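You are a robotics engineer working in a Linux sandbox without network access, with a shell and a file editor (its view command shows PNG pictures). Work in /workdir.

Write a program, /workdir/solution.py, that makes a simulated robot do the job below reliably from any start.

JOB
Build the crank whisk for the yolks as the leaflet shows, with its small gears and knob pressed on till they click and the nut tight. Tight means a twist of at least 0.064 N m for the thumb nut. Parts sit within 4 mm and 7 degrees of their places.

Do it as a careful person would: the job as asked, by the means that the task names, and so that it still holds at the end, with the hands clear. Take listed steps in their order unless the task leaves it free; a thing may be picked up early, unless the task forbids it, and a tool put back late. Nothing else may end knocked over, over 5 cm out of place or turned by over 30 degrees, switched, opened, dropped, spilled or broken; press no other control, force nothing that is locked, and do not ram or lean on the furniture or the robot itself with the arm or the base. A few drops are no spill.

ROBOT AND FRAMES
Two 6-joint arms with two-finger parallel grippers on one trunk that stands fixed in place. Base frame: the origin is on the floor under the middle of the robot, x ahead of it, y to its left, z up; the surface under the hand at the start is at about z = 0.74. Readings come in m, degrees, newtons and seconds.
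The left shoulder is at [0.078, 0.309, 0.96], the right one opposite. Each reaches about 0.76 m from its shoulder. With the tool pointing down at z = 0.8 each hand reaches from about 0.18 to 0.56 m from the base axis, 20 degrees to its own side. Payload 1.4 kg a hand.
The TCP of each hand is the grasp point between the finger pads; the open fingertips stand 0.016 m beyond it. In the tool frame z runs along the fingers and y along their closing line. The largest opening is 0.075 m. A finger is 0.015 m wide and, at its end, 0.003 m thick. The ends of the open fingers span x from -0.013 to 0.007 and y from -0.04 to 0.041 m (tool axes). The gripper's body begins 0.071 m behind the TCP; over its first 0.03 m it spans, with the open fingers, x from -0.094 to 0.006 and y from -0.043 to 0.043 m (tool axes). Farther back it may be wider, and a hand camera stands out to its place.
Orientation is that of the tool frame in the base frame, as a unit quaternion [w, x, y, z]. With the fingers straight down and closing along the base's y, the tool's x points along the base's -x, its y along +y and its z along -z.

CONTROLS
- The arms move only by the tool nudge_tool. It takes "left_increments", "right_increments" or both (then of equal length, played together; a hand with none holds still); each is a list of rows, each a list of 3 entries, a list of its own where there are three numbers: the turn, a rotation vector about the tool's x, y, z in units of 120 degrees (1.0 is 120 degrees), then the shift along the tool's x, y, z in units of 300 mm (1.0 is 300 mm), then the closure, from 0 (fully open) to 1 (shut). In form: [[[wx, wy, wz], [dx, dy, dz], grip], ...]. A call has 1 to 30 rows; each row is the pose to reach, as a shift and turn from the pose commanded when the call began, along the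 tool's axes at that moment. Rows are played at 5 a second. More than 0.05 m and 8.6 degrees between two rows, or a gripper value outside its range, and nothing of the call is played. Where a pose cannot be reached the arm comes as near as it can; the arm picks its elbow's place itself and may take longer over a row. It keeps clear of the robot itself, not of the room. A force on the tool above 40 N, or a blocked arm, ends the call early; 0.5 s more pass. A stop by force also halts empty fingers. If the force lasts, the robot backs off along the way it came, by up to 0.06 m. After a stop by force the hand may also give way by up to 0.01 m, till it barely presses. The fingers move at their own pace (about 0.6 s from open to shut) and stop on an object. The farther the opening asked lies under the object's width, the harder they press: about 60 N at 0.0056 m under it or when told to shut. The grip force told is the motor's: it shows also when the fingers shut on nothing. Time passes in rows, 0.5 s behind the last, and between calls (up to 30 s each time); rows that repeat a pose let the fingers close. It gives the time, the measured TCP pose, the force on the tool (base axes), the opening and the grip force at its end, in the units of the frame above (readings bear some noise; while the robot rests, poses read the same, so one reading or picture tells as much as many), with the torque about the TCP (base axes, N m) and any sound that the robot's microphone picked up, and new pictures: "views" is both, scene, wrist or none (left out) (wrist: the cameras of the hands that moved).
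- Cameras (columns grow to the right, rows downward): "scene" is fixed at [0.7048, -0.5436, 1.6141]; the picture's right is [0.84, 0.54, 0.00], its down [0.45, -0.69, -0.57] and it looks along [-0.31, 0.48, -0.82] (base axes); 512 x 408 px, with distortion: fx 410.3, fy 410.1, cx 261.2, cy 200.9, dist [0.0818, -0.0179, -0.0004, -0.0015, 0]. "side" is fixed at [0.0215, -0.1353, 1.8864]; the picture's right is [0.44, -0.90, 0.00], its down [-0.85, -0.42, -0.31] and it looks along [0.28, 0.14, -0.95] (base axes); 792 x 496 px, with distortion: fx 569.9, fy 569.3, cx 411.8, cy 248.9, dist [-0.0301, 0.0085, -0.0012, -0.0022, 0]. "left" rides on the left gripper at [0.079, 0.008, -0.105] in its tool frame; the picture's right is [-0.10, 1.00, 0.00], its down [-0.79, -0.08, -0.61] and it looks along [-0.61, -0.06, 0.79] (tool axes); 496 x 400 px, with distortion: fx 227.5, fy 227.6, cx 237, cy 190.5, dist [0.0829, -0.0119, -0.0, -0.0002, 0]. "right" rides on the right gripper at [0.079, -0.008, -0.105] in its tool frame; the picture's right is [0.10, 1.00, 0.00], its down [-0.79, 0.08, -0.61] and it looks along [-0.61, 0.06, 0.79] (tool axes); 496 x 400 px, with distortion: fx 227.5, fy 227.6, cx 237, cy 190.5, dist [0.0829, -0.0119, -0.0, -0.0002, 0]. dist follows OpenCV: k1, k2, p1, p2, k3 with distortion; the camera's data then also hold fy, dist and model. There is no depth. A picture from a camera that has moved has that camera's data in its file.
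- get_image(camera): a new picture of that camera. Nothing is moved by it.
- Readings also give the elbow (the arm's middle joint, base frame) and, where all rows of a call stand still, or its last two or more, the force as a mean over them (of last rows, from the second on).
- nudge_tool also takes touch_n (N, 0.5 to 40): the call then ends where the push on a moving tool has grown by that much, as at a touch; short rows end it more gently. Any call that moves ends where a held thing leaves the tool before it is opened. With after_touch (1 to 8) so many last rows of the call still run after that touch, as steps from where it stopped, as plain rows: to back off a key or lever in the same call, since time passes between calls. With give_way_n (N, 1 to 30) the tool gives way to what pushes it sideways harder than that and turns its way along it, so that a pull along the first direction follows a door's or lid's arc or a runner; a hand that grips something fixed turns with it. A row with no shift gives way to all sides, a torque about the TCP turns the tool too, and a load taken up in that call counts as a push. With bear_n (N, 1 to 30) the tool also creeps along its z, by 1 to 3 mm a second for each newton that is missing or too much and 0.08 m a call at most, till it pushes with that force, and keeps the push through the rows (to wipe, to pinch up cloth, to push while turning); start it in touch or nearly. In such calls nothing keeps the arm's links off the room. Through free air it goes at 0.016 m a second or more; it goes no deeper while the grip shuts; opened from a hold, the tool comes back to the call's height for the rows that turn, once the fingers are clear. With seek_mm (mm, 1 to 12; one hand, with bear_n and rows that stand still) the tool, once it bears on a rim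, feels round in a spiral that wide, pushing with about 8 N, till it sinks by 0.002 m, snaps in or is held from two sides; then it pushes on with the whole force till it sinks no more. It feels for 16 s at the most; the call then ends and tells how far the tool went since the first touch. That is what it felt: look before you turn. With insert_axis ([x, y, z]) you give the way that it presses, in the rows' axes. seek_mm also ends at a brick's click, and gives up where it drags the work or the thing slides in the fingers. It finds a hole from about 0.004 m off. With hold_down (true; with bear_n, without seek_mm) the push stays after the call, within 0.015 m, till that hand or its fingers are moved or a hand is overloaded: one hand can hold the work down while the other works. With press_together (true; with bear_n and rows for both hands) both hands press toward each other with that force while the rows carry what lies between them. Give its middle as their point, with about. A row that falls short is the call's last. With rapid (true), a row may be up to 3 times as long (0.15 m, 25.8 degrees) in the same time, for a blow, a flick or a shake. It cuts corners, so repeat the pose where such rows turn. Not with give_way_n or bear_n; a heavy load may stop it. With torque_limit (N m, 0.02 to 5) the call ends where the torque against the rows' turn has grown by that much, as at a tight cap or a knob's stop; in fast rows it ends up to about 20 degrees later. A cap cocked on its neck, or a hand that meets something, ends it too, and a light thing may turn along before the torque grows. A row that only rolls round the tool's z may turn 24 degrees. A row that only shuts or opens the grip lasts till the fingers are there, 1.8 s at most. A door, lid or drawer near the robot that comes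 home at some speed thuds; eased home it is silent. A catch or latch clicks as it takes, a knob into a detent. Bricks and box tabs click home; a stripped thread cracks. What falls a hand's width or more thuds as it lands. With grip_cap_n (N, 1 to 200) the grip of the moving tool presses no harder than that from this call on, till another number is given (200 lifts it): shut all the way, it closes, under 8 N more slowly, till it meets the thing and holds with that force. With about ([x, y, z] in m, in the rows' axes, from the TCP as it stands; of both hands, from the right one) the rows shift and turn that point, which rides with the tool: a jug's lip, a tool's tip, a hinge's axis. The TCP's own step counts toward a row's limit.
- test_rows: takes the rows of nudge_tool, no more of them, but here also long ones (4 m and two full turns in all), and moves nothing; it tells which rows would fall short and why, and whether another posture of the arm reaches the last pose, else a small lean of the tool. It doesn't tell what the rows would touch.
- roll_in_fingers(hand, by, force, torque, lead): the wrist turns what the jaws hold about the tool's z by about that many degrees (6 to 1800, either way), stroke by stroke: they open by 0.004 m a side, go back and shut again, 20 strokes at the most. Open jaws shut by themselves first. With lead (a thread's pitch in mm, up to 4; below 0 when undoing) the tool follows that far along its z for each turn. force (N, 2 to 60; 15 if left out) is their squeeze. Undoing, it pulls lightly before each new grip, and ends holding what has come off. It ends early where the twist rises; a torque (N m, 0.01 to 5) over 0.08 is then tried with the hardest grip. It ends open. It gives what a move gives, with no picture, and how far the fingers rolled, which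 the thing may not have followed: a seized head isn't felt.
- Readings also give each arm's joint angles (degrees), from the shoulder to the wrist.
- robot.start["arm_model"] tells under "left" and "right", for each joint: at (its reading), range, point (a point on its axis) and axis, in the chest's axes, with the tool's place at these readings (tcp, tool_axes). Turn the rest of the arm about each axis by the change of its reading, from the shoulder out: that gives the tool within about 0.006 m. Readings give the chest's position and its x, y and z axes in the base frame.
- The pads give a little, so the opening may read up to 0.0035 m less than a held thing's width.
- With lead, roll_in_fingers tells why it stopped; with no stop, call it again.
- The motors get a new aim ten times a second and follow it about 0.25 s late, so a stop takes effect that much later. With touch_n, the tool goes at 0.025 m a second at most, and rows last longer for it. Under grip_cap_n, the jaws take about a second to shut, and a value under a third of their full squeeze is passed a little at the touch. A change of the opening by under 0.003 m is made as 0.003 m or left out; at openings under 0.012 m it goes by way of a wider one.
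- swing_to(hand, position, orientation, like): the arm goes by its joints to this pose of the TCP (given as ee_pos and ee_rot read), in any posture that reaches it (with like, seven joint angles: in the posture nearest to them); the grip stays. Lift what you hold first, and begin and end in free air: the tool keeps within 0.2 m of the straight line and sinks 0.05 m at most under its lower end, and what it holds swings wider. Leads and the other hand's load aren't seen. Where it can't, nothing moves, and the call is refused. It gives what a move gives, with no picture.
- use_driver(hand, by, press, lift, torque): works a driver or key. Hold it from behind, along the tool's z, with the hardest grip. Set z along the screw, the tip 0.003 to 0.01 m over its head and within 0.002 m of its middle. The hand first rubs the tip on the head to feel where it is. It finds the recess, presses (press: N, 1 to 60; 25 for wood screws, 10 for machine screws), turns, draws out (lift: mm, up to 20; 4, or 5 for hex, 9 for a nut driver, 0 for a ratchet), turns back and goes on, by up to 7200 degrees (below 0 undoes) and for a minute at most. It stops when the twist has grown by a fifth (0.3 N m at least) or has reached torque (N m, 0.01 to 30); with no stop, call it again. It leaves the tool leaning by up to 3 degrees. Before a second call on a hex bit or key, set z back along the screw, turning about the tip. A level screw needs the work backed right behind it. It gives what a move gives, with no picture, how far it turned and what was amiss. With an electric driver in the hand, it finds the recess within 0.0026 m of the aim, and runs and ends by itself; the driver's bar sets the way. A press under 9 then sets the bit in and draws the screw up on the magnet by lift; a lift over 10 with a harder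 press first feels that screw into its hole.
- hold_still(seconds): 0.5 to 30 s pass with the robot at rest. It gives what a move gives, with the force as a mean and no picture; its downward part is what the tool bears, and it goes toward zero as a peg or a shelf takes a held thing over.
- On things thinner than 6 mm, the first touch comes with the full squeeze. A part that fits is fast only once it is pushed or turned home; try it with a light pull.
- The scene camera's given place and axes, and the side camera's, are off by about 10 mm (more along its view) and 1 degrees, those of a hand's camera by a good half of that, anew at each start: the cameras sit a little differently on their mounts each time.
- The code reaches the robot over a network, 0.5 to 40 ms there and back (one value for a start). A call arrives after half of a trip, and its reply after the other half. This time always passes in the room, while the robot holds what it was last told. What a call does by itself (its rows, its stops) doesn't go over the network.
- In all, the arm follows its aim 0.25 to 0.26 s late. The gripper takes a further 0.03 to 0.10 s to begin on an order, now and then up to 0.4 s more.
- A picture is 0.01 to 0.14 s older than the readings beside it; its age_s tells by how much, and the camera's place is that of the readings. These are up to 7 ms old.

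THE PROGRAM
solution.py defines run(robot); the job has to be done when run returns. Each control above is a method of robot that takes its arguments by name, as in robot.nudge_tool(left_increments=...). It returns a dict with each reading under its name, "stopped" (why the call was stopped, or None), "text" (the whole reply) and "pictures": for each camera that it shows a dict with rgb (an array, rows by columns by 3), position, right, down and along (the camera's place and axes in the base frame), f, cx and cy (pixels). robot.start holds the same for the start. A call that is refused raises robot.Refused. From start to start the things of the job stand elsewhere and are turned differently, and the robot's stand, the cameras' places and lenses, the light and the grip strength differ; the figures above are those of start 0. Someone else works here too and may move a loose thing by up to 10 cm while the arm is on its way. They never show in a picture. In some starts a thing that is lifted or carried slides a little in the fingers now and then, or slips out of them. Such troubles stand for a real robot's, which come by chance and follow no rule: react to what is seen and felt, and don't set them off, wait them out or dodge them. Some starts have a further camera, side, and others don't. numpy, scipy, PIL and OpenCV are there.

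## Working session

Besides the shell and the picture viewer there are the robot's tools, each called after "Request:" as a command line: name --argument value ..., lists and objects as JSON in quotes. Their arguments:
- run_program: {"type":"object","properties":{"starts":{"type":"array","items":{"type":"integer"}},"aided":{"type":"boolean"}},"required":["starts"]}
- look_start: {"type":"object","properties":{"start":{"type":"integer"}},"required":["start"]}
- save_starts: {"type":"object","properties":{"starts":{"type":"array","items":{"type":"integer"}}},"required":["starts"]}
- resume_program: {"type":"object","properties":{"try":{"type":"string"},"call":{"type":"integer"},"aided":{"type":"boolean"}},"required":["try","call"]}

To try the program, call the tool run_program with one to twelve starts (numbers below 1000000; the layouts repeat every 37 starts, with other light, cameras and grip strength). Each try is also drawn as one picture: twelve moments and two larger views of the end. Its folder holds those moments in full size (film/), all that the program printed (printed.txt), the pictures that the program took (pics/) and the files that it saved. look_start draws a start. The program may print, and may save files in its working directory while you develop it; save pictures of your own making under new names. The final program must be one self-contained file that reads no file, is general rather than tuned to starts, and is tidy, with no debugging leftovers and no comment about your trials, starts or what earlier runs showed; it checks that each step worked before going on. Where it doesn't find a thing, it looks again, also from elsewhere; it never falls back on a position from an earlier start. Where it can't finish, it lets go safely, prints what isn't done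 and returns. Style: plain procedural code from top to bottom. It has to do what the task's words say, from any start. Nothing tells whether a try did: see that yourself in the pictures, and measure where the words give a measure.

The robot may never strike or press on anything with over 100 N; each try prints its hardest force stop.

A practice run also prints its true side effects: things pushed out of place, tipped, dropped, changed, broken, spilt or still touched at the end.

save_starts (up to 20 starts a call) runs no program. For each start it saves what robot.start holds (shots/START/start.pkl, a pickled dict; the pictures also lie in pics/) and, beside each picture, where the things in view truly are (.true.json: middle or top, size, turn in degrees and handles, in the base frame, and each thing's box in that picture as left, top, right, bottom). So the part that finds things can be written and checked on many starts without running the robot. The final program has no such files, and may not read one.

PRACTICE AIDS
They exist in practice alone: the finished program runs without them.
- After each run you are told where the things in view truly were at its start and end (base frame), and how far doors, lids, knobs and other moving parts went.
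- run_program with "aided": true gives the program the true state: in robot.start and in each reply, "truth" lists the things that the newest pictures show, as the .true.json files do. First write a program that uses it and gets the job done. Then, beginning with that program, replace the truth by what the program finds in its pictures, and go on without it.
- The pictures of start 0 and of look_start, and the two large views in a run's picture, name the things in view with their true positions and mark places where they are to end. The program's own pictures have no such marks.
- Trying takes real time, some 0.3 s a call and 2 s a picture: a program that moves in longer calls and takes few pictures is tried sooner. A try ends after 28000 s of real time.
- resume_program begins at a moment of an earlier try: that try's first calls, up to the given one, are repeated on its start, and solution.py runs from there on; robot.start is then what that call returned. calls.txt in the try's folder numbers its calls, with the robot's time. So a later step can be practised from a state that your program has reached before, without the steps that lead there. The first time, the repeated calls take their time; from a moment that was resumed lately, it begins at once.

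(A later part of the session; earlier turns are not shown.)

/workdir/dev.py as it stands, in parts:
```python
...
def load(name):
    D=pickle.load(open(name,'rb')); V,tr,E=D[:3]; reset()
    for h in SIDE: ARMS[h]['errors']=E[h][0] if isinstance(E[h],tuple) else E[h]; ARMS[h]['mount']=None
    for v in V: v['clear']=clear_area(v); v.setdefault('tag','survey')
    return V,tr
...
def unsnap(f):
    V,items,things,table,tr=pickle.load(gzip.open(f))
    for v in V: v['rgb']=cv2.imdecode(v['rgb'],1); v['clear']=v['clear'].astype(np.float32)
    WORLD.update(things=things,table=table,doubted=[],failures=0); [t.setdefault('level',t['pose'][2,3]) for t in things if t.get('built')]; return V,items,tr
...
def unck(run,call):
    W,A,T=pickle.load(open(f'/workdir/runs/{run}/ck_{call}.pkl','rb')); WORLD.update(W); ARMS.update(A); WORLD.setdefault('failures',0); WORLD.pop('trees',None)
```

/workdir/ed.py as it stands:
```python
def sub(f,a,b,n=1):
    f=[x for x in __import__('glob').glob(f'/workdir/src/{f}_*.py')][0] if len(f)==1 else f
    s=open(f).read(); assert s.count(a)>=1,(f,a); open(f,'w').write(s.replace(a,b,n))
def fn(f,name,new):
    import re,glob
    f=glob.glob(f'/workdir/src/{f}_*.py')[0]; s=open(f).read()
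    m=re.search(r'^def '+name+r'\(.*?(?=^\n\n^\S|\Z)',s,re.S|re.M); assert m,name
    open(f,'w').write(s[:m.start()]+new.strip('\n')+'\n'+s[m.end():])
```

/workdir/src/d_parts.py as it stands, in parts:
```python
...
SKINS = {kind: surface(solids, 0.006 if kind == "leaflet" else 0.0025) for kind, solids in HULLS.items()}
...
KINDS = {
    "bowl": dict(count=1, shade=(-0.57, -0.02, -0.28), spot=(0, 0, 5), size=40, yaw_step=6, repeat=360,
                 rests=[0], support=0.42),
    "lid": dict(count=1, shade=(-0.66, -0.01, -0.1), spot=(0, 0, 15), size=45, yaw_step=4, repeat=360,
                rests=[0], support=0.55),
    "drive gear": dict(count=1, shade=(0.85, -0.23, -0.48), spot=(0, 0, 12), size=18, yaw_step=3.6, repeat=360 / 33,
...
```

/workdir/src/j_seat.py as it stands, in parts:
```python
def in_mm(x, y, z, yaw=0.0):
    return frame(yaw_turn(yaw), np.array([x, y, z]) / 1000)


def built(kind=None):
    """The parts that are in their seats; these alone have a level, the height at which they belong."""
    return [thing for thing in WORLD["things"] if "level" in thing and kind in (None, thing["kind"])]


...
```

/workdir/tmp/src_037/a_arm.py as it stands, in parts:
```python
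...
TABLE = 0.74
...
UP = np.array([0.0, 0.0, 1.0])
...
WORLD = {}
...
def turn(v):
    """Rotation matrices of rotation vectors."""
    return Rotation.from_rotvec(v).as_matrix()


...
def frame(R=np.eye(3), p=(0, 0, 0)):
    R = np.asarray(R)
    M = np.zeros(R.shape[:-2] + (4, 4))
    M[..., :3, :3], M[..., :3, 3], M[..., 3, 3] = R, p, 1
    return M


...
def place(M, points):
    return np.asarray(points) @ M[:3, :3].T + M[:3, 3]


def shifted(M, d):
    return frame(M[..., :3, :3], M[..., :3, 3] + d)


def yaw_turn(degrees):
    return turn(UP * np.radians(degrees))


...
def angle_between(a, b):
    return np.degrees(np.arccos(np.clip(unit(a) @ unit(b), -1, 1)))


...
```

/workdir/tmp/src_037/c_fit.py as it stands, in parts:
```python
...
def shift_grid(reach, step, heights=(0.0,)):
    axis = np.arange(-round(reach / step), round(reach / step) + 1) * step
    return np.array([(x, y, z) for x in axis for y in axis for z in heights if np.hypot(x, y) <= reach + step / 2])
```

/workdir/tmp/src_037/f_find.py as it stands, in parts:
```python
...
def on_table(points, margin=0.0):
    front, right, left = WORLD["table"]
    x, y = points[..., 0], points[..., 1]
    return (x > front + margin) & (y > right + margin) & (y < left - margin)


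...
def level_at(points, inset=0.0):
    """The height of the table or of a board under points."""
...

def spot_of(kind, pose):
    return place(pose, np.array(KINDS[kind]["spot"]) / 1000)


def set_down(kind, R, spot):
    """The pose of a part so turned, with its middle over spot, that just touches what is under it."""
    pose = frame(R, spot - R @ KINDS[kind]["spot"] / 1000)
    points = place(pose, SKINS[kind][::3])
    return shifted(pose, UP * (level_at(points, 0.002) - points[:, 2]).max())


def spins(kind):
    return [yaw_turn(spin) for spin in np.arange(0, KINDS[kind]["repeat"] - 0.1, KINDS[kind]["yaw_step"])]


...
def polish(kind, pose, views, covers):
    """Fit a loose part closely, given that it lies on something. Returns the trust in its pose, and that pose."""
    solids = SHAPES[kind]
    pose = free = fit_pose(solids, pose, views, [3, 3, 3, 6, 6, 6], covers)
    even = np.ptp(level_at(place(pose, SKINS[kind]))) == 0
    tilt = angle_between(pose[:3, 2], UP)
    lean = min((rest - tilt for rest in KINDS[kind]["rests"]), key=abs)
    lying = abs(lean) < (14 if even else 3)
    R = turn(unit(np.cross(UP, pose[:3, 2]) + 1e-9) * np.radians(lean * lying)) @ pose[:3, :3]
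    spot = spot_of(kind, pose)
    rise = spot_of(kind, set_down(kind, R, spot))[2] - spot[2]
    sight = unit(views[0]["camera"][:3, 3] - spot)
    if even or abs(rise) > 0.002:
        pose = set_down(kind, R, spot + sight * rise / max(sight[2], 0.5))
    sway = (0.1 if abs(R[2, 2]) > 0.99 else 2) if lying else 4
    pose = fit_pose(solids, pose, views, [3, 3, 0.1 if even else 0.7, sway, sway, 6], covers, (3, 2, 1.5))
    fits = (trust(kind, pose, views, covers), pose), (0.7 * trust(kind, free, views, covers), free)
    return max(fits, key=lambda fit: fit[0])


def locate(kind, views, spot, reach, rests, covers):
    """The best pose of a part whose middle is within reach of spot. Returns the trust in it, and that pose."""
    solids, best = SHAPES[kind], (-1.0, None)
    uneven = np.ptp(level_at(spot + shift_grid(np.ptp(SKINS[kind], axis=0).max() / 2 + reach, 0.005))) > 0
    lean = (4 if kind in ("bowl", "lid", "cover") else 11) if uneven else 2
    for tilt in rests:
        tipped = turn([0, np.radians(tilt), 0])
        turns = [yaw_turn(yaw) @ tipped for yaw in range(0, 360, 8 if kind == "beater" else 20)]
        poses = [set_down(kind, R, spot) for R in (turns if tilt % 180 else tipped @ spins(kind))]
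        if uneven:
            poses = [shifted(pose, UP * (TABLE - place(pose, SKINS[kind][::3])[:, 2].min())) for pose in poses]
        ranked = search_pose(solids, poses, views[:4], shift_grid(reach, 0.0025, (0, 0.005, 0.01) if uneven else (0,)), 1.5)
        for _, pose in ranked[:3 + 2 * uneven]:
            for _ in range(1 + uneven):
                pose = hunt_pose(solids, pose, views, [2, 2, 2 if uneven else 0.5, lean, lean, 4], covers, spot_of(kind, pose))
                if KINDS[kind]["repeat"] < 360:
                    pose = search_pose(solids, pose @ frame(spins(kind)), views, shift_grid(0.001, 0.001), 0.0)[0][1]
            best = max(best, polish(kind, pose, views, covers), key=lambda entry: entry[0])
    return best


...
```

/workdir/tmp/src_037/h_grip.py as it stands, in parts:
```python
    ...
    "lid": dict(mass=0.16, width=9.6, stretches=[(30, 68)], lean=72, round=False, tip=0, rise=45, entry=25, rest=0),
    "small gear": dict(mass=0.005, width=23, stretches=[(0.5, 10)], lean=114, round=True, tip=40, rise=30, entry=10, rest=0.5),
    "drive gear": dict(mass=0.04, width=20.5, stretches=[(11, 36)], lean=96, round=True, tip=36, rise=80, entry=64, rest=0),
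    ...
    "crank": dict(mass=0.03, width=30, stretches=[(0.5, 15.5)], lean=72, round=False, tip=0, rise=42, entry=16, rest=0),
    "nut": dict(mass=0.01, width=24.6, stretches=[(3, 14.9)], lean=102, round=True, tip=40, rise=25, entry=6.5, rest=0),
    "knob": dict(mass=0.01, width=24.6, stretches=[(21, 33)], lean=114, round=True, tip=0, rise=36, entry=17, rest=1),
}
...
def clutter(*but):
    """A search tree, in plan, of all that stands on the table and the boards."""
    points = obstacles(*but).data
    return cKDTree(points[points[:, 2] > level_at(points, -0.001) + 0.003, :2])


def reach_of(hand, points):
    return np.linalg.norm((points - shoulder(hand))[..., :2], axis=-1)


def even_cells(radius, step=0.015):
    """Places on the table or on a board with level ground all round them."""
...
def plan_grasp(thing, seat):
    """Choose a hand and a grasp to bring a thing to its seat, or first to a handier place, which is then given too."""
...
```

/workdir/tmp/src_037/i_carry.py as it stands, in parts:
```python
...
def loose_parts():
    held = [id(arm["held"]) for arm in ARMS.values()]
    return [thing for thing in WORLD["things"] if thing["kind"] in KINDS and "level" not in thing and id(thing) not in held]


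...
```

```bash
cd /workdir && cat src/c_fit.py | sed -n 1,260p; ls runs/038_start44 | head -80; W=200 ./L 038_start44 700 | head -60
```

```text
CELL = 0.0002
MARCH = np.r_[np.arange(0.0008, 0.012, 0.0008), np.arange(0.012, 0.11, 0.002)]


def filled(outline):
    """A polygon drawn into cells, a little smaller than it is, and the corner of these cells."""
    corner = outline.min(0) - 3 * CELL
    cells = np.zeros(np.ceil((outline.max(0) - corner) / CELL + 4).astype(int)[::-1], np.uint8)
    cv2.fillPoly(cells, [np.round((outline - corner) / CELL).astype(np.int32)], 1)
    return cv2.erode(cells, np.ones((3, 3))) > 0, corner


def revolved(profile, x=0.0, y=0.0, clear=False):
    """A turned shape from (radius, height) in mm, listed up the outside and down the inside."""
    profile = np.array(profile, float) / 1000
    return dict(kind="revolved", profile=profile, at=np.array([x, y, 0]) / 1000, clear=clear,
                cells=filled(np.where(profile == 0, (-2 * CELL, 0), profile)))


def prism(outline, low, high):
    outline = np.array(outline, float) / 1000
    return dict(kind="prism", outline=outline, low=low / 1000, high=high / 1000, clear=False, cells=filled(outline))


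def wire(path, radius):
    return dict(kind="wire", path=np.array(path, float) / 1000, radius=radius / 1000, clear=True)


def inside(solids, points):
    """Which points, given in a part's frame, lie in its opaque shapes."""
    found = np.zeros(points.shape[:-1], bool)
    for solid in solids:
        if solid["clear"]:
            continue
        cells, corner = solid["cells"]
        if solid["kind"] == "revolved":
            u, v = np.hypot(points[..., 0] - solid["at"][0], points[..., 1] - solid["at"][1]), points[..., 2]
            level = True
        else:
            u, v = points[..., 0], points[..., 1]
            level = (points[..., 2] > solid["low"] + CELL) & (points[..., 2] < solid["high"] - CELL)
        column = np.clip((u - corner[0]) / CELL + 0.5, 0, cells.shape[1] - 1).astype(int)
        row = np.clip((v - corner[1]) / CELL + 0.5, 0, cells.shape[0] - 1).astype(int)
        found |= cells[row, column] & level
    return found


def along_lines(starts, ends, spacing):
    """Points spread along line pieces, with their directions."""
    lengths = np.linalg.norm(ends - starts, axis=1)
    counts = np.maximum(np.round(lengths / spacing), 1).astype(int)
    piece = np.repeat(np.arange(len(counts)), counts)
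    share = (np.arange(len(piece)) - (np.cumsum(counts) - counts)[piece] + 0.5) / counts[piece]
    return starts[piece] + (ends - starts)[piece] * share[:, None], (ends - starts)[piece] / lengths[piece, None]


def solid_edges(solid, eye, spacing):
    """Creases and contours of a shape as seen from eye: a list of points with their directions."""
    if solid["kind"] == "prism":
        flat = solid["outline"]
        levels = [np.c_[flat, np.full(len(flat), z)] for z in (solid["low"], solid["high"])]
        sides = unit(np.roll(levels[0], -1, 0) - levels[0])
        sharp = np.cross(np.roll(sides, 1, 0), sides)[:, 2] > 0.7
        return [along_lines(level, np.roll(level, -1, 0), 1.5 * spacing) for level in levels] \
            + [along_lines(levels[0][sharp], levels[1][sharp], 2 * spacing)]
    if solid["kind"] == "wire":
        points, tangents = along_lines(solid["path"][:-1], solid["path"][1:], 3 * spacing)
        across = unit(np.cross(tangents, points - eye)) * solid["radius"]
        return [(points + across, tangents), (points - across, tangents)]
    profile, eye = solid["profile"], eye - solid["at"]
    steps = np.roll(profile, -1, 0) - profile
    normals = unit(steps[:, ::-1] * (1, -1))
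    edges = []
    for k, (r, z) in enumerate(profile):
        if r > 0:
            count = int(np.clip(6.3 * r / spacing, 14, 30 + 900 * r))
            angle = np.arange(count) * 2 * np.pi / count
            out = np.stack([np.cos(angle), np.sin(angle), 0 * angle], 1)
            faces = [n[0] * (out @ eye - r) + n[1] * (eye[2] - z) > 0 for n in (normals[k - 1], normals[k])]
            crease = normals[k - 1] @ normals[k] < 0.8
            out = out[(faces[0] != faces[1]) | (crease & (faces[0] | solid["clear"]))]
            edges.append((solid["at"] + r * out + z * UP, out[:, [1, 0, 2]] * (-1, 1, 0)))
        n = normals[k]
        if n[0] > 0.2 and r > 0:
            cosine = (n[0] * r + n[1] * (z - eye[2])) / (n[0] * np.hypot(eye[0], eye[1]) + 1e-9)
            if abs(cosine) < 0.97:
                angle = np.arctan2(eye[1], eye[0]) + np.arccos(cosine) * np.array([-1, 1])
                out = np.stack([np.cos(angle), np.sin(angle), 0 * angle], 1)
                starts = solid["at"] + r * out + z * UP
                edges.append(along_lines(starts, starts + steps[k, 0] * out + steps[k, 1] * UP, spacing))
    return edges


def part_edges(solids, pose, view, covers=(), spacing=0.0015):
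    """The edge points of a part that nothing of itself or of covers hides, with their directions."""
    eye = view["camera"][:3, 3]
    own_eye = place(inverse(pose), eye)
    edges = [edge for solid in solids for edge in solid_edges(solid, own_eye, spacing)]
    points, tangents = (np.concatenate(column) for column in zip(*edges))
    sight = points[:, None] + unit(own_eye - points)[:, None] * MARCH[:, None]
    hidden = inside(solids, sight).any(1)
    for other, other_pose in covers:
        hidden[~hidden] = inside(other, place(inverse(other_pose) @ pose, sight[~hidden])).any(1)
    return place(pose, points[~hidden]), tangents[~hidden] @ pose[:3, :3].T


def edge_pixels(view, points, tangents):
    """Pixels of edge points and the edges' normals there."""
    spots = project(view, points)
    along = project(view, points + 1e-4 * tangents) - spots
    return spots, unit(along[..., ::-1] * (-1, 1) + 1e-9)


def edge_field(view, blur=0.0):
    """For each pixel its edge's direction, doubled in angle; the length tends to 1 at a clear edge."""
    fields = view.setdefault("fields", {})
    if blur not in fields:
        if blur:
            fields[blur] = cv2.GaussianBlur(edge_field(view), (0, 0), blur)
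        else:
            smooth = cv2.GaussianBlur(view["rgb"].astype(np.float32), (0, 0), 0.6)
            level = cv2.GaussianBlur(smooth.mean(-1), (0, 0), 2)[..., None] + 40
            gx, gy = (cv2.Sobel(smooth, -1, a, 1 - a, scale=0.125) / level for a in (1, 0))
            field = np.stack([(gx * gx - gy * gy).mean(-1), (2 * gx * gy).mean(-1)], -1)
            size = (gx * gx + gy * gy).mean(-1, keepdims=True)
            fields[blur] = field / (size + 0.025 ** 2) * view["clear"][..., None]
    return fields[blur]


def agreement(view, spots, normals, blur=0.0):
    field = sample(edge_field(view, blur), spots)
    nx, ny = normals[..., 0], normals[..., 1]
    return field[..., 0] * (nx * nx - ny * ny) + field[..., 1] * 2 * nx * ny


def support(solids, pose, views, covers=()):
    """How well the pictures show a part's edges at a pose, from 0 to 1."""
    total, count = 0.0, 20.0
    for view in views:
        spots, normals = edge_pixels(view, *part_edges(solids, pose, view, covers))
        total += agreement(view, spots, normals).sum()
        count += sample(view["clear"], spots).sum()
    return total / count


def edge_misses(view, spots, normals, reach):
    """How far along their normals the edges in a picture lie from spots, and how sure that is."""
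    offsets = np.arange(-reach - 2, reach + 2.01, 0.25)
    lines = spots[:, None] + normals[:, None] * offsets[:, None]
    along = normals[:, None, ::-1] * (-1, 1)
    colours = sum(sample(view["rgb"], lines + k * along).astype(np.float32) for k in (-1, 0, 1)) / 3
    rise = 4 * gaussian_filter1d(colours, 2.4, 1, order=1)[:, 7:-7]
    strength = np.sqrt((rise ** 2).mean(-1)) / (colours.mean((1, 2))[:, None] + 40)
    before, middle, after, offsets = strength[:, :-2], strength[:, 1:-1], strength[:, 2:], offsets[8:-8]
    merit = (middle >= before) * (middle > after) * middle / (middle + 0.05) * np.exp(-(offsets / reach) ** 2)
    pick = np.arange(len(spots)), merit.argmax(1)
    bend = np.minimum(before[pick] - 2 * middle[pick] + after[pick], -1e-6)
    miss = offsets[pick[1]] + np.clip(0.125 * (before[pick] - after[pick]) / bend, -0.125, 0.125)
    sure = (merit[pick] > 0) * middle[pick] ** 2 / (middle[pick] ** 2 + 0.03 ** 2)
    return miss, sure * (sample(view["clear"], spots + normals * miss[:, None]) > 0.99)


def fit_pose(solids, pose, views, spread, covers=(), reaches=(4, 3, 2, 1.5, 1.5), expected=None):
    """Draw a part's edges onto those in the pictures.

    spread tells how far (mm and degrees, along and about the axes of the views' frame) it may be from expected.
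    """
    expected = pose if expected is None else expected
    prior = np.diag((np.array(spread) * np.r_[[1e-3] * 3, [np.pi / 180] * 3]) ** -2.0)
    for reach in reaches:
        normal, slope = prior.copy(), prior @ twist_between(pose, expected)
        for view in views:
            points, tangents = part_edges(solids, pose, view, covers)
            spots, normals = edge_pixels(view, points, tangents)
            if len(spots) < 5:
                continue
            miss, sure = edge_misses(view, spots, normals, reach)
            shift = ((project(view, points[:, None] + 1e-5 * np.eye(3)) - spots[:, None]) * normals[:, None]).sum(-1)
            J = np.c_[shift / 1e-5, np.cross(points - pose[:3, 3], shift / 1e-5), normals]
            weight = 2 * sure / (1 + (2.5 * miss / reach) ** 2)
            H, g = J.T @ (J * weight[:, None]), J.T @ (miss * weight)
            shake = H[:6, 6:] @ np.linalg.inv(H[6:, 6:] + np.eye(2) / 0.4 ** 2)
            normal += H[:6, :6] - shake @ H[6:, :6]
            slope += g[:6] - shake @ g[6:]
        pose = nudged(pose, np.linalg.solve(normal, slope))
    return pose


def twist_scores(solids, pose, views, covers=(), spacing=0.003):
    """A function that tells for many small twists of a pose how well the pictures show the part there."""
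    seen = []
    for view in views:
        points, tangents = part_edges(solids, pose, view, covers, spacing)
        spots, normals = edge_pixels(view, points, tangents)
        shift = (project(view, points[:, None] + 1e-3 * np.eye(3)) - spots[:, None]) / 1e-3
        moves = np.concatenate([shift, np.cross((points - pose[:3, 3])[..., None], shift, axis=1)], 1)
        seen.append((view, spots[:, None], normals[:, None], moves))

    def scores(twists, blur):
        total, count = 0.0, 10.0
        for view, spots, normals, moves in seen:
            spots = spots + twists @ moves
            total = total + agreement(view, spots, normals, blur).sum(0)
            count = count + 0.7 * sample(view["clear"], spots).sum(0) + 0.3 * len(spots)
        return total / count

    return scores


def search_pose(solids, poses, views, shifts, blur, covers=()):
    """Try each pose with each shift; returns the best shift of each pose as (score, pose), best first."""
    ranked = []
    for pose in poses:
        scores = twist_scores(solids, pose, views, covers)(np.c_[shifts, 0 * shifts], blur)
        ranked.append((scores.max(), shifted(pose, shifts[scores.argmax()])))
    return sorted(ranked, key=lambda entry: -entry[0])


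def hunt_pose(solids, pose, views, spread, covers=(), pivot=None):
    """Narrow a cloud of poses down to the one that the pictures show best."""
    random = np.random.default_rng(0)
    lever = np.zeros(3) if pivot is None else pose[:3, 3] - pivot
    scale = np.array(spread) * np.r_[[1e-3] * 3, [np.pi / 180] * 3]
    scores = twist_scores(solids, pose, views, covers, 0.002)
    cloud = random.normal(size=(900, 6))
    for blur, keep, step in ((2.0, 60, 0.4), (1.0, 40, 0.25), (1.0, 30, 0.15), (0.0, 20, 0.1), (0.0, 10, 0.05),
                             (0.0, 1, 0)):
        twists = cloud * scale
        twists[:, :3] += np.cross(twists[:, 3:], lever)
        best = np.argsort(0.002 * (cloud ** 2).sum(1) - scores(twists, blur))[:keep]
        cloud = np.r_[cloud[best], cloud[random.choice(best, 300)] + step * random.normal(size=(300, 6))]
    return nudged(pose, twists[best[0]])


def track_pose(solids, pose, views, spread, covers=(), pivot=None):
    """Fit a pose closely; one that lies farther off is taken where the pictures show it clearly better."""
    near, far = (fit_pose(solids, start, views, spread, covers, (3, 2, 1.5, 1.5))
                 for start in (pose, hunt_pose(solids, pose, views, spread, covers, pivot)))
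    return far if support(solids, far, views, covers) > 1.06 * support(solids, near, views, covers) else near


def apparent_pose(solids, pose, view, across, along, covers):
    """Where one picture shows a thing, which may be some mm off across and along the line of sight."""
    sight = unit(pose[:3, 3] - view["camera"][:3, 3])
    side = unit(np.cross(view["camera"][:3, 1], sight))
    axes = frame(np.array([side, np.cross(sight, side), sight]))
    edge_field(view)
    return inverse(axes) @ track_pose(solids, axes @ pose, [dict(view, camera=axes @ view["camera"])],
                                      [across, across, along, 0.1, 0.1, 0.1], [(s, axes @ M) for s, M in covers])


def shift_grid(reach, step, heights=(0.0,)):
    axis = np.arange(-round(reach / step), round(reach / step) + 1) * step
    return np.array([(x, y, z) for x in axis for y in axis for z in heights if np.hypot(x, y) <= reach + step / 2])
calls.txt
ck_151.pkl
ck_275.pkl
ck_329.pkl
ck_370.pkl
ck_424.pkl
ck_467.pkl
ck_515.pkl
ck_613.pkl
ck_661.pkl
film
film.png
log.txt
mass.txt
pics
printed.txt
s0157_inspectbowl.jpg
s0157_inspectbowl.pgz
s0167_inspectbeater.jpg
s0167_inspectbeater.pgz
s0173_hoverbowl.jpg
s0173_hoverbowl.pgz
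s0218_inspectbowl.jpg
s0218_inspectbowl.pgz
s0224_inspectbeater.jpg
s0224_inspectbeater.pgz
s0230_hoverbeater.jpg
s0230_hoverbeater.pgz
s0263_seatbeater.jpg
s0263_seatbeater.pgz
s0279_seatbeater.jpg
s0279_seatbeater.pgz
s0283_seatbeater.jpg
s0283_seatbeater.pgz
s0291_seatbeater.jpg
s0291_seatbeater.pgz
s0313_seatbeater.jpg
s0313_seatbeater.pgz
s0329_checkbeater.jpg
s0329_checkbeater.pgz
s0335_inspectbeater.jpg
s0335_inspectbeater.pgz
s0341_hoverbeater.jpg
s0341_hoverbeater.pgz
s0362_seatbeater.jpg
s0362_seatbeater.pgz
s0376_seatbeater.jpg
s0376_seatbeater.pgz
s0382_seatbeater.jpg
s0382_seatbeater.pgz
s0408_seatbeater.jpg
s0408_seatbeater.pgz
s0424_checkbeater.jpg
s0424_checkbeater.pgz
s0432_inspectlid.jpg
s0432_inspectlid.pgz
s0436_hoverlid.jpg
s0436_hoverlid.pgz
s0459_seatlid.jpg
s0459_seatlid.pgz
s0471_seatlid.jpg
s0471_seatlid.pgz
s0499_seatlid.jpg
s0499_seatlid.pgz
s0515_checklid.jpg
s0515_checklid.pgz
s0521_inspectsmallgear.jpg
s0521_inspectsmallgear.pgz
s0525_hoversmallgear.jpg
s0525_hoversmallgear.pgz
s0562_inspectsmallgear.jpg
s0562_inspectsmallgear.pgz
s0572_hoversmallgear.jpg
s0572_hoversmallgear.pgz
s0607_seatsmallgear.jpg
s0607_seatsmallgear.pgz
s0617_seatsmallgear.jpg
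s0617_seatsmallgear.pgz
s0639_seatsmallgear.jpg
s0639_seatsmallgear.pgz
== 038_start44
[702 190s] gripped small gear gap 21.5 51.6 off [1.23 0.58 2.07]
[712 190s] put small gear [-0.78 0.03 -1.14] gap 21.5
[722 191s] inspect small gear [1.96, 1.96] trust 1.955 moved [-1.73 -1.03 1.1 ] tilt 0.025
[722 193s] plan small gear left direct 3.727 cost 3.727 lean 0 take 0.978 own 1.755 
[732 194s] in sight 1.0
[732 194s] hover small gear 1.68 [0.86 1.05 -1.04]
[749 194s] gripped small gear gap 20.3 49.9 off [0.15 0.93 -1.7 ]
[751 194s] > nudge stopped in row 6 (left hand): the held thing left the tool; the commanded pose is now the measured one
[751 194s] TROUBLE the small gear is not in the fingers ['attempt', 'fit_part', 'place_part', 'fetch', 'pick']
[773 196s] seek 0.17 [] {'small gear': ['s0.92']}
[783 198s] inspect small gear [2.23, 2.25] trust 2.251 moved [0.92 0.22 0.02] tilt 179.992
[789 200s] inspect small gear [2.3, 2.31] trust 2.306 moved [-0.13 -0.1 -0.01] tilt 179.981
[789 208s] TROUBLE no way to take the small gear ['attempt', 'fit_part', 'place_part', 'fetch', 'plan_grasp']
[799 210s] inspect small gear [2.56, 2.57] trust 2.57 moved [-0.09 -0.11 0.01] tilt 179.988
[799 218s] TROUBLE no way to take the small gear ['attempt', 'fit_part', 'place_part', 'fetch', 'plan_grasp']
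[811 220s] inspect small gear [1.95, 1.95] trust 1.954 moved [-0.16 -0.05 -0.01] tilt 179.987
[811 230s] TROUBLE no way to take the small gear ['attempt', 'fit_part', 'place_part', 'fetch', 'plan_grasp']
[823 232s] inspect small gear [2.07, 2.07] trust 2.068 moved [0.13 -0.08 0.02] tilt 179.989
[823 240s] TROUBLE no way to take the small gear ['attempt', 'fit_part', 'place_part', 'fetch', 'plan_grasp']
[833 242s] inspect small gear [2.23, 2.23] trust 2.234 moved [-0.1 -0.14 -0.01] tilt 179.991
[833 252s] TROUBLE no way to take the small gear ['attempt', 'fit_part', 'place_part', 'fetch', 'plan_grasp']
[843 254s] inspect small gear [1.94, 1.94] trust 1.943 moved [0.12 0.01 -0.01] tilt 179.991
[843 263s] TROUBLE no way to take the small gear ['attempt', 'fit_part', 'place_part', 'fetch', 'plan_grasp']
[853 266s] inspect small gear [1.9, 1.9] trust 1.905 moved [-0. 0.53 0.04] tilt 179.991
[853 276s] TROUBLE no way to take the small gear ['attempt', 'fit_part', 'place_part', 'fetch', 'plan_grasp']
[863 279s] inspect small gear [2.32, 2.32] trust 2.317 moved [-0.17 0.2 -0.02] tilt 179.991
[863 288s] TROUBLE no way to take the small gear ['attempt', 'fit_part', 'place_part', 'fetch', 'plan_grasp']
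[873 290s] inspect small gear [2.46, 2.46] trust 2.456 moved [0.01 -0.77 -0.02] tilt 179.986
[873 299s] TROUBLE no way to take the small gear ['attempt', 'fit_part', 'place_part', 'fetch', 'plan_grasp']
[881 301s] inspect small gear [2.16, 2.16] trust 2.161 moved [0.2 0.34 -0.01] tilt 179.982
[881 309s] TROUBLE no way to take the small gear ['attempt', 'fit_part', 'place_part', 'fetch', 'plan_grasp']
[893 312s] inspect small gear [1.49, 1.49] trust 1.489 moved [0.11 0.73 -1.48] tilt 179.087
[893 320s] TROUBLE no way to take the small gear ['attempt', 'fit_part', 'place_part', 'fetch', 'plan_grasp']
[903 320s] JUDGE ('beate', 21, -16, 56, -133, 0) ('beate', -21, -16, 56, 26, 0) ('lid', -27, 1, 117, 1, 0) ('gear', -456, 360, 31, -27, 10) ('cover', -340, 171, 27, -169, 0) ('arm', -108, 300, 20, -14
```

```bash
cd /workdir && cat ed.py && python3 - <<'E'
from ed import *
sub('h','stretches=[(0.5, 10)], lean=114','stretches=[(0.5, 10)], lean=168')
sub('h','stretches=[(3, 14.9)], lean=102','stretches=[(3, 14.9)], lean=168')
sub('h','stretches=[(21, 33)], lean=114','stretches=[(21, 33)], lean=168')
E
cat > t.py <<'E'
from dev import *
import sys
def note(*a): print('   ',*[round(float(x),2) if isinstance(x,(float,np.floating)) else x for x in a])
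unck('038_start44',661)
V,items,tr=unsnap('runs/038_start44/s0789_inspectsmallgear.pgz')
base=[t for t in WORLD['things'] if t['kind']=='lid'][0]
seats={'small gear':in_mm(-21,-16,15.5),'nut':in_mm(0,25,73.5),'knob':in_mm(0,25,51.5,-55)@in_mm(58.1,0,3.3),'drive gear':in_mm(0,25,15)}
for kind,tilt0 in (('small gear',180),('nut',180),('knob',180),('drive gear',120),('small gear',117),('nut',92)):
    th=[t for t in loose_parts() if t['kind']==kind][0]; keep=th['pose'].copy()
    th['pose']=set_down(kind,turn([0,np.radians(tilt0),0]),spot_of(kind,th['pose'])); th['shifts']=0
    print(kind,tilt0,spot_of(kind,th['pose']))
    for k in range(5):
        t0=time.time()
        try: hand,grasp,rel=plan_grasp(th,base['pose']@seats[kind])
        except Trouble as e: print(e); break
        if rel is None: print('   direct',time.time()-t0); break
        tl=angle_between(rel[:3,2],UP); print('   release tilt',round(tl),spot_of(kind,rel),'tool tilt take',round(angle_between((th['pose']@grasp)[:3,2],-UP)),round(time.time()-t0))
        th['pose']=rel if tl>45 else set_down(kind,np.eye(3),spot_of(kind,rel)); th['shifts']+=1
    th['pose']=keep
E
time python3 t.py
```

```text
def sub(f,a,b,n=1):
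    f=[x for x in __import__('glob').glob(f'/workdir/src/{f}_*.py')][0] if len(f)==1 else f
    s=open(f).read(); assert s.count(a)>=1,(f,a); open(f,'w').write(s.replace(a,b,n))
def fn(f,name,new):
    import re,glob
    f=glob.glob(f'/workdir/src/{f}_*.py')[0]; s=open(f).read()
    m=re.search(r'^def '+name+r'\(.*?(?=^\n\n^\S|\Z)',s,re.S|re.M); assert m,name
    open(f,'w').write(s[:m.start()]+new.strip('\n')+'\n'+s[m.end():])
small gear 180 [0.36 0.02 0.75]
   release tilt 117 [ 0.38 -0.04  0.75] tool tilt take 48 4
   direct 4.199769735336304
nut 180 [ 0.53 -0.44  0.75]
   release tilt 92 [ 0.46 -0.32  0.76] tool tilt take 48 21
   direct 2.375239372253418
knob 180 [ 0.33 -0.31  0.76]
no way to take the knob
drive gear 120 [ 0.62 -0.4   0.77]
no way to take the drive gear
small gear 117 [0.36 0.02 0.75]
   release tilt 40 [ 0.38 -0.04  0.75] tool tilt take 33 4
   direct 1.991729736328125
nut 92 [ 0.53 -0.44  0.75]
   release tilt 92 [ 0.38 -0.07  0.75] tool tilt take 4 7
   direct 2.197920560836792
real	1m7.098s
user	1m7.134s
sys	0m1.172s
```

```bash
cd /workdir && cat > t.py <<'E'
from dev import *
import sys
def note(*a): pass
unck('038_start44',661)
V,items,tr=unsnap('runs/038_start44/s0789_inspectsmallgear.pgz')
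base=[t for t in WORLD['things'] if t['kind']=='lid'][0]; print(base['pose'][:3,3])
seats={'small gear':in_mm(-21,-16,15.5),'nut':in_mm(0,25,73.5),'knob':in_mm(0,25,51.5,-55)@in_mm(58.1,0,3.3),'drive gear':in_mm(0,25,15)}
rng=np.random.default_rng(1)
for kind,tilt0 in eval(sys.argv[1]):
  th=[t for t in loose_parts() if t['kind']==kind][0]; keep=th['pose'].copy()
  for trial in range(int(sys.argv[2])):
    cells=even_cells(0.04); cells=cells[(clutter(th).query(cells[:,:2])[0]>0.06)&(np.minimum(reach_of('left',cells),reach_of('right',cells))<0.58)]
    spot=cells[rng.integers(len(cells))]; yaw=rng.uniform(0,360)
    th['pose']=set_down(kind,yaw_turn(yaw)@turn([0,np.radians(tilt0),0]),spot); th['shifts']=0
    out=[]
    for k in range(5):
        try: hand,grasp,rel=plan_grasp(th,base['pose']@seats[kind])
        except Trouble as e: out.append('FAIL'); break
        if rel is None: out.append('direct'); break
        tl=angle_between(rel[:3,2],UP); out.append(round(tl))
        th['pose']=rel if tl>45 else set_down(kind,np.eye(3),spot_of(kind,rel)); th['shifts']+=1
    print(kind,tilt0,spot,round(yaw),out,flush=True)
  th['pose']=keep
E
(python3 t.py "[('drive gear',120),('knob',180)]" 8 > tmp/o1.txt &  python3 t.py "[('small gear',180),('nut',180)]" 8 > tmp/o2.txt; wait); cat tmp/o1.txt tmp/o2.txt
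```

```text
[0.41 0.13 0.82]
drive gear 120 [0.49 0.34 0.75] 342 ['FAIL']
drive gear 120 [ 0.51 -0.06  0.74] 52 [18, 'direct']
drive gear 120 [ 0.58 -0.49  0.74] 112 [18, 'direct']
drive gear 120 [ 0.61 -0.45  0.74] 152 [36, 'direct']
drive gear 120 [ 0.45 -0.16  0.75] 147 ['direct']
drive gear 120 [ 0.58 -0.32  0.75] 198 [18, 'direct']
drive gear 120 [ 0.4  -0.34  0.75] 271 ['direct']
drive gear 120 [0.38 0.54 0.74] 194 [36, 'direct']
knob 180 [0.57 0.34 0.75] 284 [82, 'direct']
knob 180 [ 0.46 -0.32  0.75] 109 [82, 'direct']
knob 180 [ 0.42 -0.49  0.74] 48 ['FAIL']
knob 180 [ 0.49 -0.3   0.75] 145 ['FAIL']
knob 180 [0.58 0.53 0.74] 94 ['FAIL']
knob 180 [ 0.43 -0.3   0.75] 270 ['FAIL']
knob 180 [0.39 0.53 0.74] 175 ['FAIL']
knob 180 [ 0.45 -0.21  0.75] 353 ['FAIL']
[0.41 0.13 0.82]
small gear 180 [ 0.49 -0.04  0.74] 342 [117, 40, 'direct']
small gear 180 [0.49 0.53 0.74] 52 [117, 40, 'direct']
small gear 180 [0.57 0.36 0.75] 112 [117, 'direct']
small gear 180 [0.6  0.38 0.75] 152 [117, 'direct']
small gear 180 [ 0.45 -0.3   0.75] 147 [117, 'direct']
small gear 180 [0.57 0.39 0.75] 198 [117, 40, 'direct']
small gear 180 [ 0.4  -0.51  0.74] 271 [117, 'direct']
small gear 180 [0.38 0.   0.74] 194 [117, 'direct']
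nut 180 [0.57 0.27 0.75] 284 [92, 'direct']
nut 180 [ 0.46 -0.18  0.75] 109 [92, 'direct']
nut 180 [ 0.42 -0.32  0.75] 48 [92, 'direct']
nut 180 [ 0.49 -0.26  0.75] 145 [92, 'direct']
nut 180 [0.58 0.42 0.75] 94 [92, 'direct']
nut 180 [ 0.43 -0.01  0.74] 270 [92, 'direct']
nut 180 [0.39 0.55 0.74] 175 [92, 'direct']
nut 180 [0.45 0.53 0.74] 353 [92, 'direct']
```

```bash
cd /workdir && cat ev.py; python3 - <<'E'
from ed import *
sub('f','''def spot_of(kind, pose):''','''def ground_at(points, inset=0.0):
    """The same height, but far lower beyond the table's edge."""
    return level_at(points, inset) - 0.1 * ~on_table(points, inset)


def spot_of(kind, pose):''')
fn('f','set_down','''
def set_down(kind, R, spot, highest=np.inf):
    """The pose of a part so turned, with its middle over spot, that just touches what is under it up to some height."""
    pose = frame(R, spot - R @ KINDS[kind]["spot"] / 1000)
    points = place(pose, SKINS[kind][::3])
    return shifted(pose, UP * (np.minimum(ground_at(points, 0.002), highest) - points[:, 2]).max())
''')
sub('f','''    even = np.ptp(level_at(place(pose, SKINS[kind]))) == 0''','''    points = place(pose, SKINS[kind])
    even = np.ptp(level_at(points)) == 0 and points[~on_table(points), 2].min(initial=1) > TABLE + 0.003''')
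sub('f','''    uneven = np.ptp(level_at(spot + shift_grid(np.ptp(SKINS[kind], axis=0).max() / 2 + reach, 0.005))) > 0
    lean = (4 if kind in ("bowl", "lid", "cover") else 11) if uneven else 2
    for tilt in rests:
''','''    around = spot + shift_grid(np.ptp(SKINS[kind], axis=0).max() / 2 + reach, 0.005)
    overhung = kind == "beater" and not on_table(around).all()
    uneven = np.ptp(level_at(around)) > 0 or overhung
    lean = (4 if kind in ("bowl", "lid", "cover") else 11) if uneven else 2
    for tilt in rests + [rests[0] + 20] * overhung:
''')
sub('f','''        poses = [set_down(kind, R, spot) for R in (turns if tilt % 180 else tipped @ spins(kind))]
        if uneven:
            poses = [shifted(pose, UP * (TABLE - place(pose, SKINS[kind][::3])[:, 2].min())) for pose in poses]
''','''        poses = [set_down(kind, R, spot, TABLE if uneven else np.inf) for R in (turns if tilt % 180 else tipped @ spins(kind))]
''')
E
ls runs/*/survey.pkl | wc -l; ls runs/*_start{21,58}/survey.pkl
```

```text
from dev import *
NAME={'beating bowl':'bowl','wire beater':'beater','gear lid':'lid','gear cover':'cover','crank arm':'crank','thumb nut':'nut','crank knob':'knob','beater board':'wooden board','gear board':'green board','whisk leaflet':'leaflet'}
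def centre(t):
    S=SKINS[t['kind']]; return place(t['pose'],(S.min(0)+S.max(0))/2)
def one(f):
    V,tr=load(f); t0=time.time(); out=[]
    if '-c' in sys.argv: WORLD.update(pickle.load(open(min(glob.glob(f.replace('survey','ck_*')),key=lambda n:int(n.split('_')[-1][:-4])),'rb'))[0])
    else:
        find_room(V); c=table_cells(.03); find_parts(V,c.min(0)[:2]-.03,c.max(0)[:2]+.03,.6,3)
    F={k:' '.join(v) for k,v in WORLD['fits'].items()}
    T=WORLD['things']; b=[t for t in T if t['kind']=='bowl'][0]; off=centre(b)-[t for t in tr if t['name']=='beating bowl'][0]['centre']; seen=set()
    for t in tr:
        k=NAME.get(t['name'],t['name']); c=[u for u in T if u['kind']==k]
        if not c: out.append(k+' MISSING'); continue
        u=min(c,key=lambda u:np.linalg.norm(centre(u)-t['centre'])); e=(centre(u)-t['centre']-off*(1,1,0))*1000; dt=angle_between(u['pose'][:3,2],UP)-t['tilt']
        dy=wrap(heading(u['pose'][:3,0])-t['yaw']) if k in('bowl','lid','cover','crank','wooden board') else 0
        if k=='leaflet': e=e*(0,1,0)
        if np.abs(e[:2]).max()>9 or abs(e[2])>2.5 or (abs(dt)>5 and k!='leaflet') or abs(dy)>4: out.append(f'{k} e={e.round()} dtilt={dt:.0f}({t["tilt"]}) dyaw={dy:.0f} s={u.get("trust",0):.2f}')
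    pickle.dump((T,WORLD['table']),open(f.replace('survey','things'),'wb'))
    return f"{f[5:-11]} {time.time()-t0:.0f}s {np.round(WORLD['table'],2)} "+'; '.join(out)+('\n    '+' '.join(f'[{v}]' for k,v in F.items()).replace('0.','.').replace(', ',' ') if '-v' in sys.argv else '')
if __name__=='__main__':
    from multiprocessing import Pool
    cv2.setNumThreads(1)
    fs=[f for p in sys.argv[1:] if p[0]!='-' for f in sorted(glob.glob(f'runs/{p}/survey.pkl'))]
    with Pool(2) as P:
        for r in P.imap(one,fs): print(r,flush=True)
90
runs/029_start21/survey.pkl
runs/038_start58/survey.pkl
```

```bash
cd /workdir && python3 - <<'E'
from ed import *
sub('f','points[~on_table(points), 2].min(initial=1) > TABLE + 0.003','(on_table(points) | (points[:, 2] > TABLE - 0.006)).all()')
E
time python3 ev.py -v 029_start21 038_start58
```

```text
029_start21 148s [ 0.21 -0.43  0.79] 
    [b.00 b1.40] [l1.34] [d1.12] [s1.69 s1.37] [n1.30] [k1.53] [c1.53] [b1.33 b.58 c.97 b.96 c.00 b.00 c.00 b.00 c.00 b.00 c.00 b.00 c.00 b.00 c.00 b.71 c.00]
038_start58 104s [ 0.2  -0.43  0.79] 
    [b.00 b1.44] [l1.31] [d1.23] [s1.47 s1.45] [n1.31] [k1.49] [c1.66] [b1.51 b.00 c1.09 b1.00]
real	2m28.831s
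user	4m7.838s
sys	0m2.493s
```

```bash
cd /workdir && ls runs/038_start58/ck_* && cat > t.py <<'E'
from dev import *
def note(*a): print('   ',*[round(float(x),2) if isinstance(x,(float,np.floating)) else x for x in a])
c=sorted(int(f.split('_')[-1][:-4]) for f in glob.glob('runs/038_start58/ck_*'))
unck('038_start58',c[-1]); bowl=built('bowl')[0]
T,tab=pickle.load(open('runs/038_start58/things.pkl','rb'))
th=min([t for t in T if t['kind']=='beater'],key=lambda t:t['pose'][0,3]); print(th['pose'],angle_between(th['pose'][:3,2],UP),spot_of('beater',th['pose']),bowl['pose'][:3,3],tab)
WORLD['things']=[t for t in WORLD['things'] if t['kind']!='beater' or 'level' in t]+[th]; print([t['kind'] for t in WORLD['things']])
for k in range(3):
    hand,grasp,rel=plan_grasp(th,bowl['pose']@in_mm(-21,-16,7))
    G=th['pose']@grasp; print(G[:3,3],G[:3,2],G[:3,1],grasp[:3,3])
    if rel is None: break
    th['pose']=rel
th['pose']=min([t for t in T if t['kind']=='beater'],key=lambda t:t['pose'][0,3])['pose']
E
python3 t.py
```

```text
runs/038_start58/ck_156.pkl
runs/038_start58/ck_477.pkl
runs/038_start58/ck_521.pkl
[[ 0.57  0.18 -0.8   0.25]
 [ 0.11 -0.98 -0.14  0.14]
 [-0.81 -0.01 -0.59  0.78]
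 [ 0.    0.    0.    1.  ]] 125.80572328471206 [0.21 0.13 0.75] [0.41 0.1  0.74] (np.float64(0.2040000000000001), np.float64(-0.4319999999999997), np.float64(0.7880000000000003))
['green board', 'wooden board', 'leaflet', 'bowl', 'lid', 'drive gear', 'small gear', 'small gear', 'nut', 'knob', 'cover', 'beater', 'crank', 'beater']
[0.24 0.14 0.79] [ 0.1   0.02 -0.99] [-0.18  0.98  0.  ] [-0.01 -0.    0.  ]
[0.34 0.32 0.76] [-0.3  -0.34 -0.89] [-0.75  0.66 -0.  ] [-0.01  0.    0.08]
```

```bash
cd /workdir && sed -n 915,930p runs/038_start53/calls.txt | cut -c1-260; W=250 ./L 038_start53 880 | head -14; ls runs/038_start53 | grep -E 's0(8|9)|ck_'
```

```text
915 1115.7 s test_rows
916 1117.0 s nudge_tool
917 1117.0 s test_rows
918 1118.4 s nudge_tool
919 1120.4 s nudge_tool
920 1120.5 s test_rows
921 1122.6 s nudge_tool
922 1122.7 s test_rows
923 1125.8 s nudge_tool
924 1126.6 s nudge_tool
925 1127.3 s nudge_tool
926 1127.3 s test_rows
927 1129.7 s nudge_tool
928 1159.7 s test_rows
929 1164.9 s nudge_tool
930 1164.9 s test_rows
== 038_start53
[888 223s] base lid 1.126 [0.11 -0.38 -0.36] [[0.5, 0.2, 0.7], [-0.4, -0.2, -0.2]]
[888 223s] sight small gear 1.991 [-21.66 -16.72 15.72]
[888 223s] check small gear True [0.98 0.22 1.07 0. ]
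[888 223s] CHECKPOINT before drive gear
[898 225s] inspect drive gear [1.3, 1.6] trust 1.605 moved [-0.64 1.12 0.09] tilt 0.226
[898 228s] plan drive gear right direct 2.201 cost 2.201 lean 30 take 0.398 own 1.271 
[902 228s] in sight 0.775
[902 228s] hover drive gear 1.6 [1.09 -0.61 -0.39]
[919 228s] gripped drive gear gap 19.4 54.9 off [-1.27 -0.73 -1.88]
[923 228s] RESYNC right [-4.95 17.32 6.34] [3.8 0.11 1.34] [-0.12 0.05 -0.01 -0.2 -0.01 -0.01]
[923 228s] TROUBLE the right hand finds no way ['attempt', 'fit_part', 'place_part', 'line_up', 'hover_over', 'go_to']
[927 242s] no view 1 ['left']
[927 253s] no view 1.3 ['left']
ck_1028.pkl
ck_1124.pkl
ck_1236.pkl
ck_1419.pkl
ck_1463.pkl
ck_1551.pkl
ck_1599.pkl
ck_161.pkl
ck_1654.pkl
ck_1710.pkl
ck_2058.pkl
ck_2139.pkl
ck_362.pkl
ck_398.pkl
ck_512.pkl
ck_556.pkl
ck_595.pkl
ck_637.pkl
ck_680.pkl
ck_742.pkl
ck_791.pkl
ck_888.pkl
s0801_seatsmallgear.jpg
s0801_seatsmallgear.pgz
s0807_seatsmallgear.jpg
s0807_seatsmallgear.pgz
s0817_seatsmallgear.jpg
s0817_seatsmallgear.pgz
s0837_seatsmallgear.jpg
s0837_seatsmallgear.pgz
s0855_checksmallgear.jpg
s0855_checksmallgear.pgz
s0888_checksmallgear.jpg
s0888_checksmallgear.pgz
s0898_inspectdrivegear.jpg
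s0898_inspectdrivegear.pgz
s0902_hoverdrivegear.jpg
s0902_hoverdrivegear.pgz
s0937_inspectnut.jpg
s0937_inspectnut.pgz
s0947_inspectcover.jpg
s0947_inspectcover.pgz
s0977_inspectdrivegear.jpg
s0977_inspectdrivegear.pgz
s0983_inspectnut.jpg
s0983_inspectnut.pgz
s0989_inspectcover.jpg
s0989_inspectcover.pgz
s0995_inspectdrivegear.jpg
s0995_inspectdrivegear.pgz
s0999_hoverdrivegear.jpg
s0999_hoverdrivegear.pgz
```

```bash
cd /workdir && ls runs/038_start53/film; ls runs/038_start53/pics | wc -l; ls runs/038_start53/pics | sed -n 1,400p | grep png | tr '\n' ' ' | cut -c1-3000; cat runs/038_start53/printed.txt | tail -5; cat runs/038_start53/mass.txt | grep drive | head -20
```

```text
00_0s.png
01_84s.png
02_200s.png
03_348s.png
04_663s.png
05_1012s.png
06_1385s.png
07_1907s.png
08_2585s.png
09_2780s.png
10_2867s.png
11_2924s.png
560
000_left.png 000_right.png 000_scene.png 000_side.png 006_right.png 009_right.png 012_right.png 016_right.png 019_right.png 023_right.png 026_right.png 030_right.png 033_right.png 037_right.png 040_right.png 044_right.png 047_right.png 051_right.png 057_left.png 060_left.png 063_left.png 067_left.png 070_left.png 074_left.png 077_left.png 081_left.png 084_left.png 088_left.png 091_left.png 095_left.png 098_left.png 1001_left.png 1029_right.png 102_left.png 1032_right.png 1035_right.png 1038_right.png 1041_right.png 1044_right.png 1047_right.png 1050_right.png 1054_right.png 1075_right.png 1076_left.png 108_left.png 1093_right.png 1094_left.png 1103_right.png 1104_left.png 111_left.png 1154_right.png 1155_left.png 115_left.png 1166_left.png 1169_left.png 1172_left.png 1175_left.png 1178_left.png 1181_left.png 1184_left.png 1189_left.png 1192_right.png 1196_right.png 1199_right.png 119_left.png 1204_right.png 1212_right.png 122_left.png 1250_right.png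 1253_right.png 1257_right.png 125_left.png 1284_right.png 1285_left.png 1298_right.png 1299_left.png 129_left.png 132_left.png 1340_right.png 1341_left.png 1346_right.png 1347_left.png 135_left.png 1389_right.png 1390_left.png 139_left.png 1420_right.png 1423_right.png 1426_right.png 1429_right.png 1433_right.png 144_right.png 1466_right.png 1467_left.png 1488_right.png 1489_left.png 148_right.png 1514_right.png 1515_left.png 151_right.png 1522_right.png 1525_left.png 1528_right.png 1531_right.png 1537_left.png 1540_left.png 1544_right.png 154_right.png 1574_right.png 1577_right.png 1581_right.png 158_right.png 1605_right.png 1606_left.png 161_right.png 1621_right.png 1622_left.png 1646_right.png 1647_left.png 164_right.png 1660_left.png 1663_left.png 1666_right.png 1669_right.png 1675_right.png 1707_right.png 1708_left.png 170_right.png 1728_right.png 1729_left.png 1738_right.png 1739_left.png 173_right.png 1742_right.png 1743_left.png 1760_right.png 1761_left.png 1768_right.png 1775_left.png 1778_left.png 1781_left.png 184_right.png 185_scene.png 189_right.png 192_right.png 196_right.png 199_right.png 202_right.png 2059_left.png 205_right.png 2062_left.png 2065_left.png 2072_right.png 2073_scene.png 2076_right.png 2083_left.png 2091_right.png 209_right.png 2117_right.png 2118_left.png 2129_right.png 2130_left.png 2153_right.png 2154_left.png 2165_right.png 216_left.png 2172_left.png 2205_left.png 2208_left.png 2211_left.png 2214_left.png 2215_scene.png 221_left.png 2231_left.png 2236_left.png 2237_scene.png 2240_left.png 2245_left.png 2246_scene.png 2249_left.png 2252_left.png 2255_left.png 2260_right.png 2261_scene.png 2283_left.png 2286_left.png 2289_left.png 2294_left.png 2295_scene.png 2315_left.png 2318_left.png 2321_left.png 2326_left.png 2327_scene.png 2335_scene.png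 2336_left.png 2337_right.png 259_left.png 262_left.png 265_left.png 
Not done: the drive gear may not be home
921 drive gear 0.102 0.027 [ 0.07 -0.06 -0.25 -0.03 -0.35 -0.22] [-0.15  0.08  0.12 -0.18  0.16  0.1 ]
923 drive gear 0.393 0.023 [ 0.89 -0.47  0.08 -2.35  2.55 -0.69] [-0.12  0.05 -0.01 -0.2  -0.01 -0.01]
927 drive gear -0.241 0.026 [-0.57  1.97 -4.22  4.51 -2.28  0.07] [0. 0. 0. 0. 0. 0.]
951 drive gear -0.263 0.028 [-1.08 -1.01 -5.67  4.61 -2.73  0.04] [0. 0. 0. 0. 0. 0.]
953 drive gear 0.076 0.028 [ 0.33  0.15 -0.35 -0.14 -0.3   0.14] [0. 0. 0. 0. 0. 0.]
959 drive gear 0.058 0.025 [-0.14 -0.52  0.75 -0.29  0.04  0.56] [ 0.17  0.07 -0.18 -0.07 -0.15  0.07]
961 drive gear 0.11 0.025 [-0.05 -0.1   0.26 -0.39  0.05  0.37] [ 0.1  -0.19  0.2  -0.21 -0.13  0.35]
963 drive gear 0.307 0.025 [-0.09  1.39  0.32 -1.56 -0.11  0.3 ] [ 0.07 -0.24  0.33 -0.41 -0.1   0.53]
1014 drive gear 0.166 0.026 [ 0.14 -0.14  0.04 -0.36 -0.11 -0.06] [-0.11 -0.33  0.44 -0.55 -0.1   0.73]
1016 drive gear 0.032 0.023 [ 0.4  -0.48  1.18 -0.04  0.09 -0.13] [-0.04 -0.4   0.46 -0.73 -0.15  0.7 ]
1022 drive gear 0.041 0.023 [ 0.14 -0.44  1.03 -0.28 -0.19 -0.27] [ 0.16 -0.64  1.05 -0.76 -0.11  0.63]
1024 drive gear 0.059 0.023 [ 0.13  0.04 -0.05  0.04 -0.18 -0.32] [ 0.23 -0.86  1.57 -0.89 -0.21  0.49]
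1026 drive gear 0.042 0.023 [ 0.16  0.21  0.57 -0.22 -0.21 -0.28] [ 0.29 -0.84  1.54 -0.87 -0.3   0.33]
1030 drive gear 0.074 0.023 [ 0.08 -0.22  0.86 -0.61 -0.09  0.12] [ 0.37 -0.73  1.82 -0.99 -0.4   0.19]
1032 drive gear 0.052 0.023 [-0.06 -0.01 -0.47  0.3   0.38  0.19] [ 0.41 -0.85  2.26 -1.29 -0.44  0.25]
1034 drive gear 0.04 0.023 [ 0.05  0.49 -0.84  0.53  0.12 -0.01] [ 0.38 -0.85  2.02 -1.14 -0.25  0.34]
1036 drive gear 0.06 0.023 [-0.04  0.18 -0.37  0.11  0.08 -0.01] [ 0.4  -0.61  1.6  -0.88 -0.19  0.34]
1040 drive gear 0.065 0.022 [-0.24  0.04 -0.41  0.18 -0.27 -0.1 ] [ 0.38 -0.51  1.42 -0.82 -0.15  0.33]
1042 drive gear 0.065 0.022 [ 0.07  0.02 -0.39  0.19 -0.05 -0.05] [ 0.26 -0.49  1.21 -0.74 -0.29  0.28]
1044 drive gear 0.04 0.022 [ 0.04 -0.54  1.01 -0.36  0.08  0.11] [ 0.29 -0.48  1.02 -0.64 -0.31  0.26]
```

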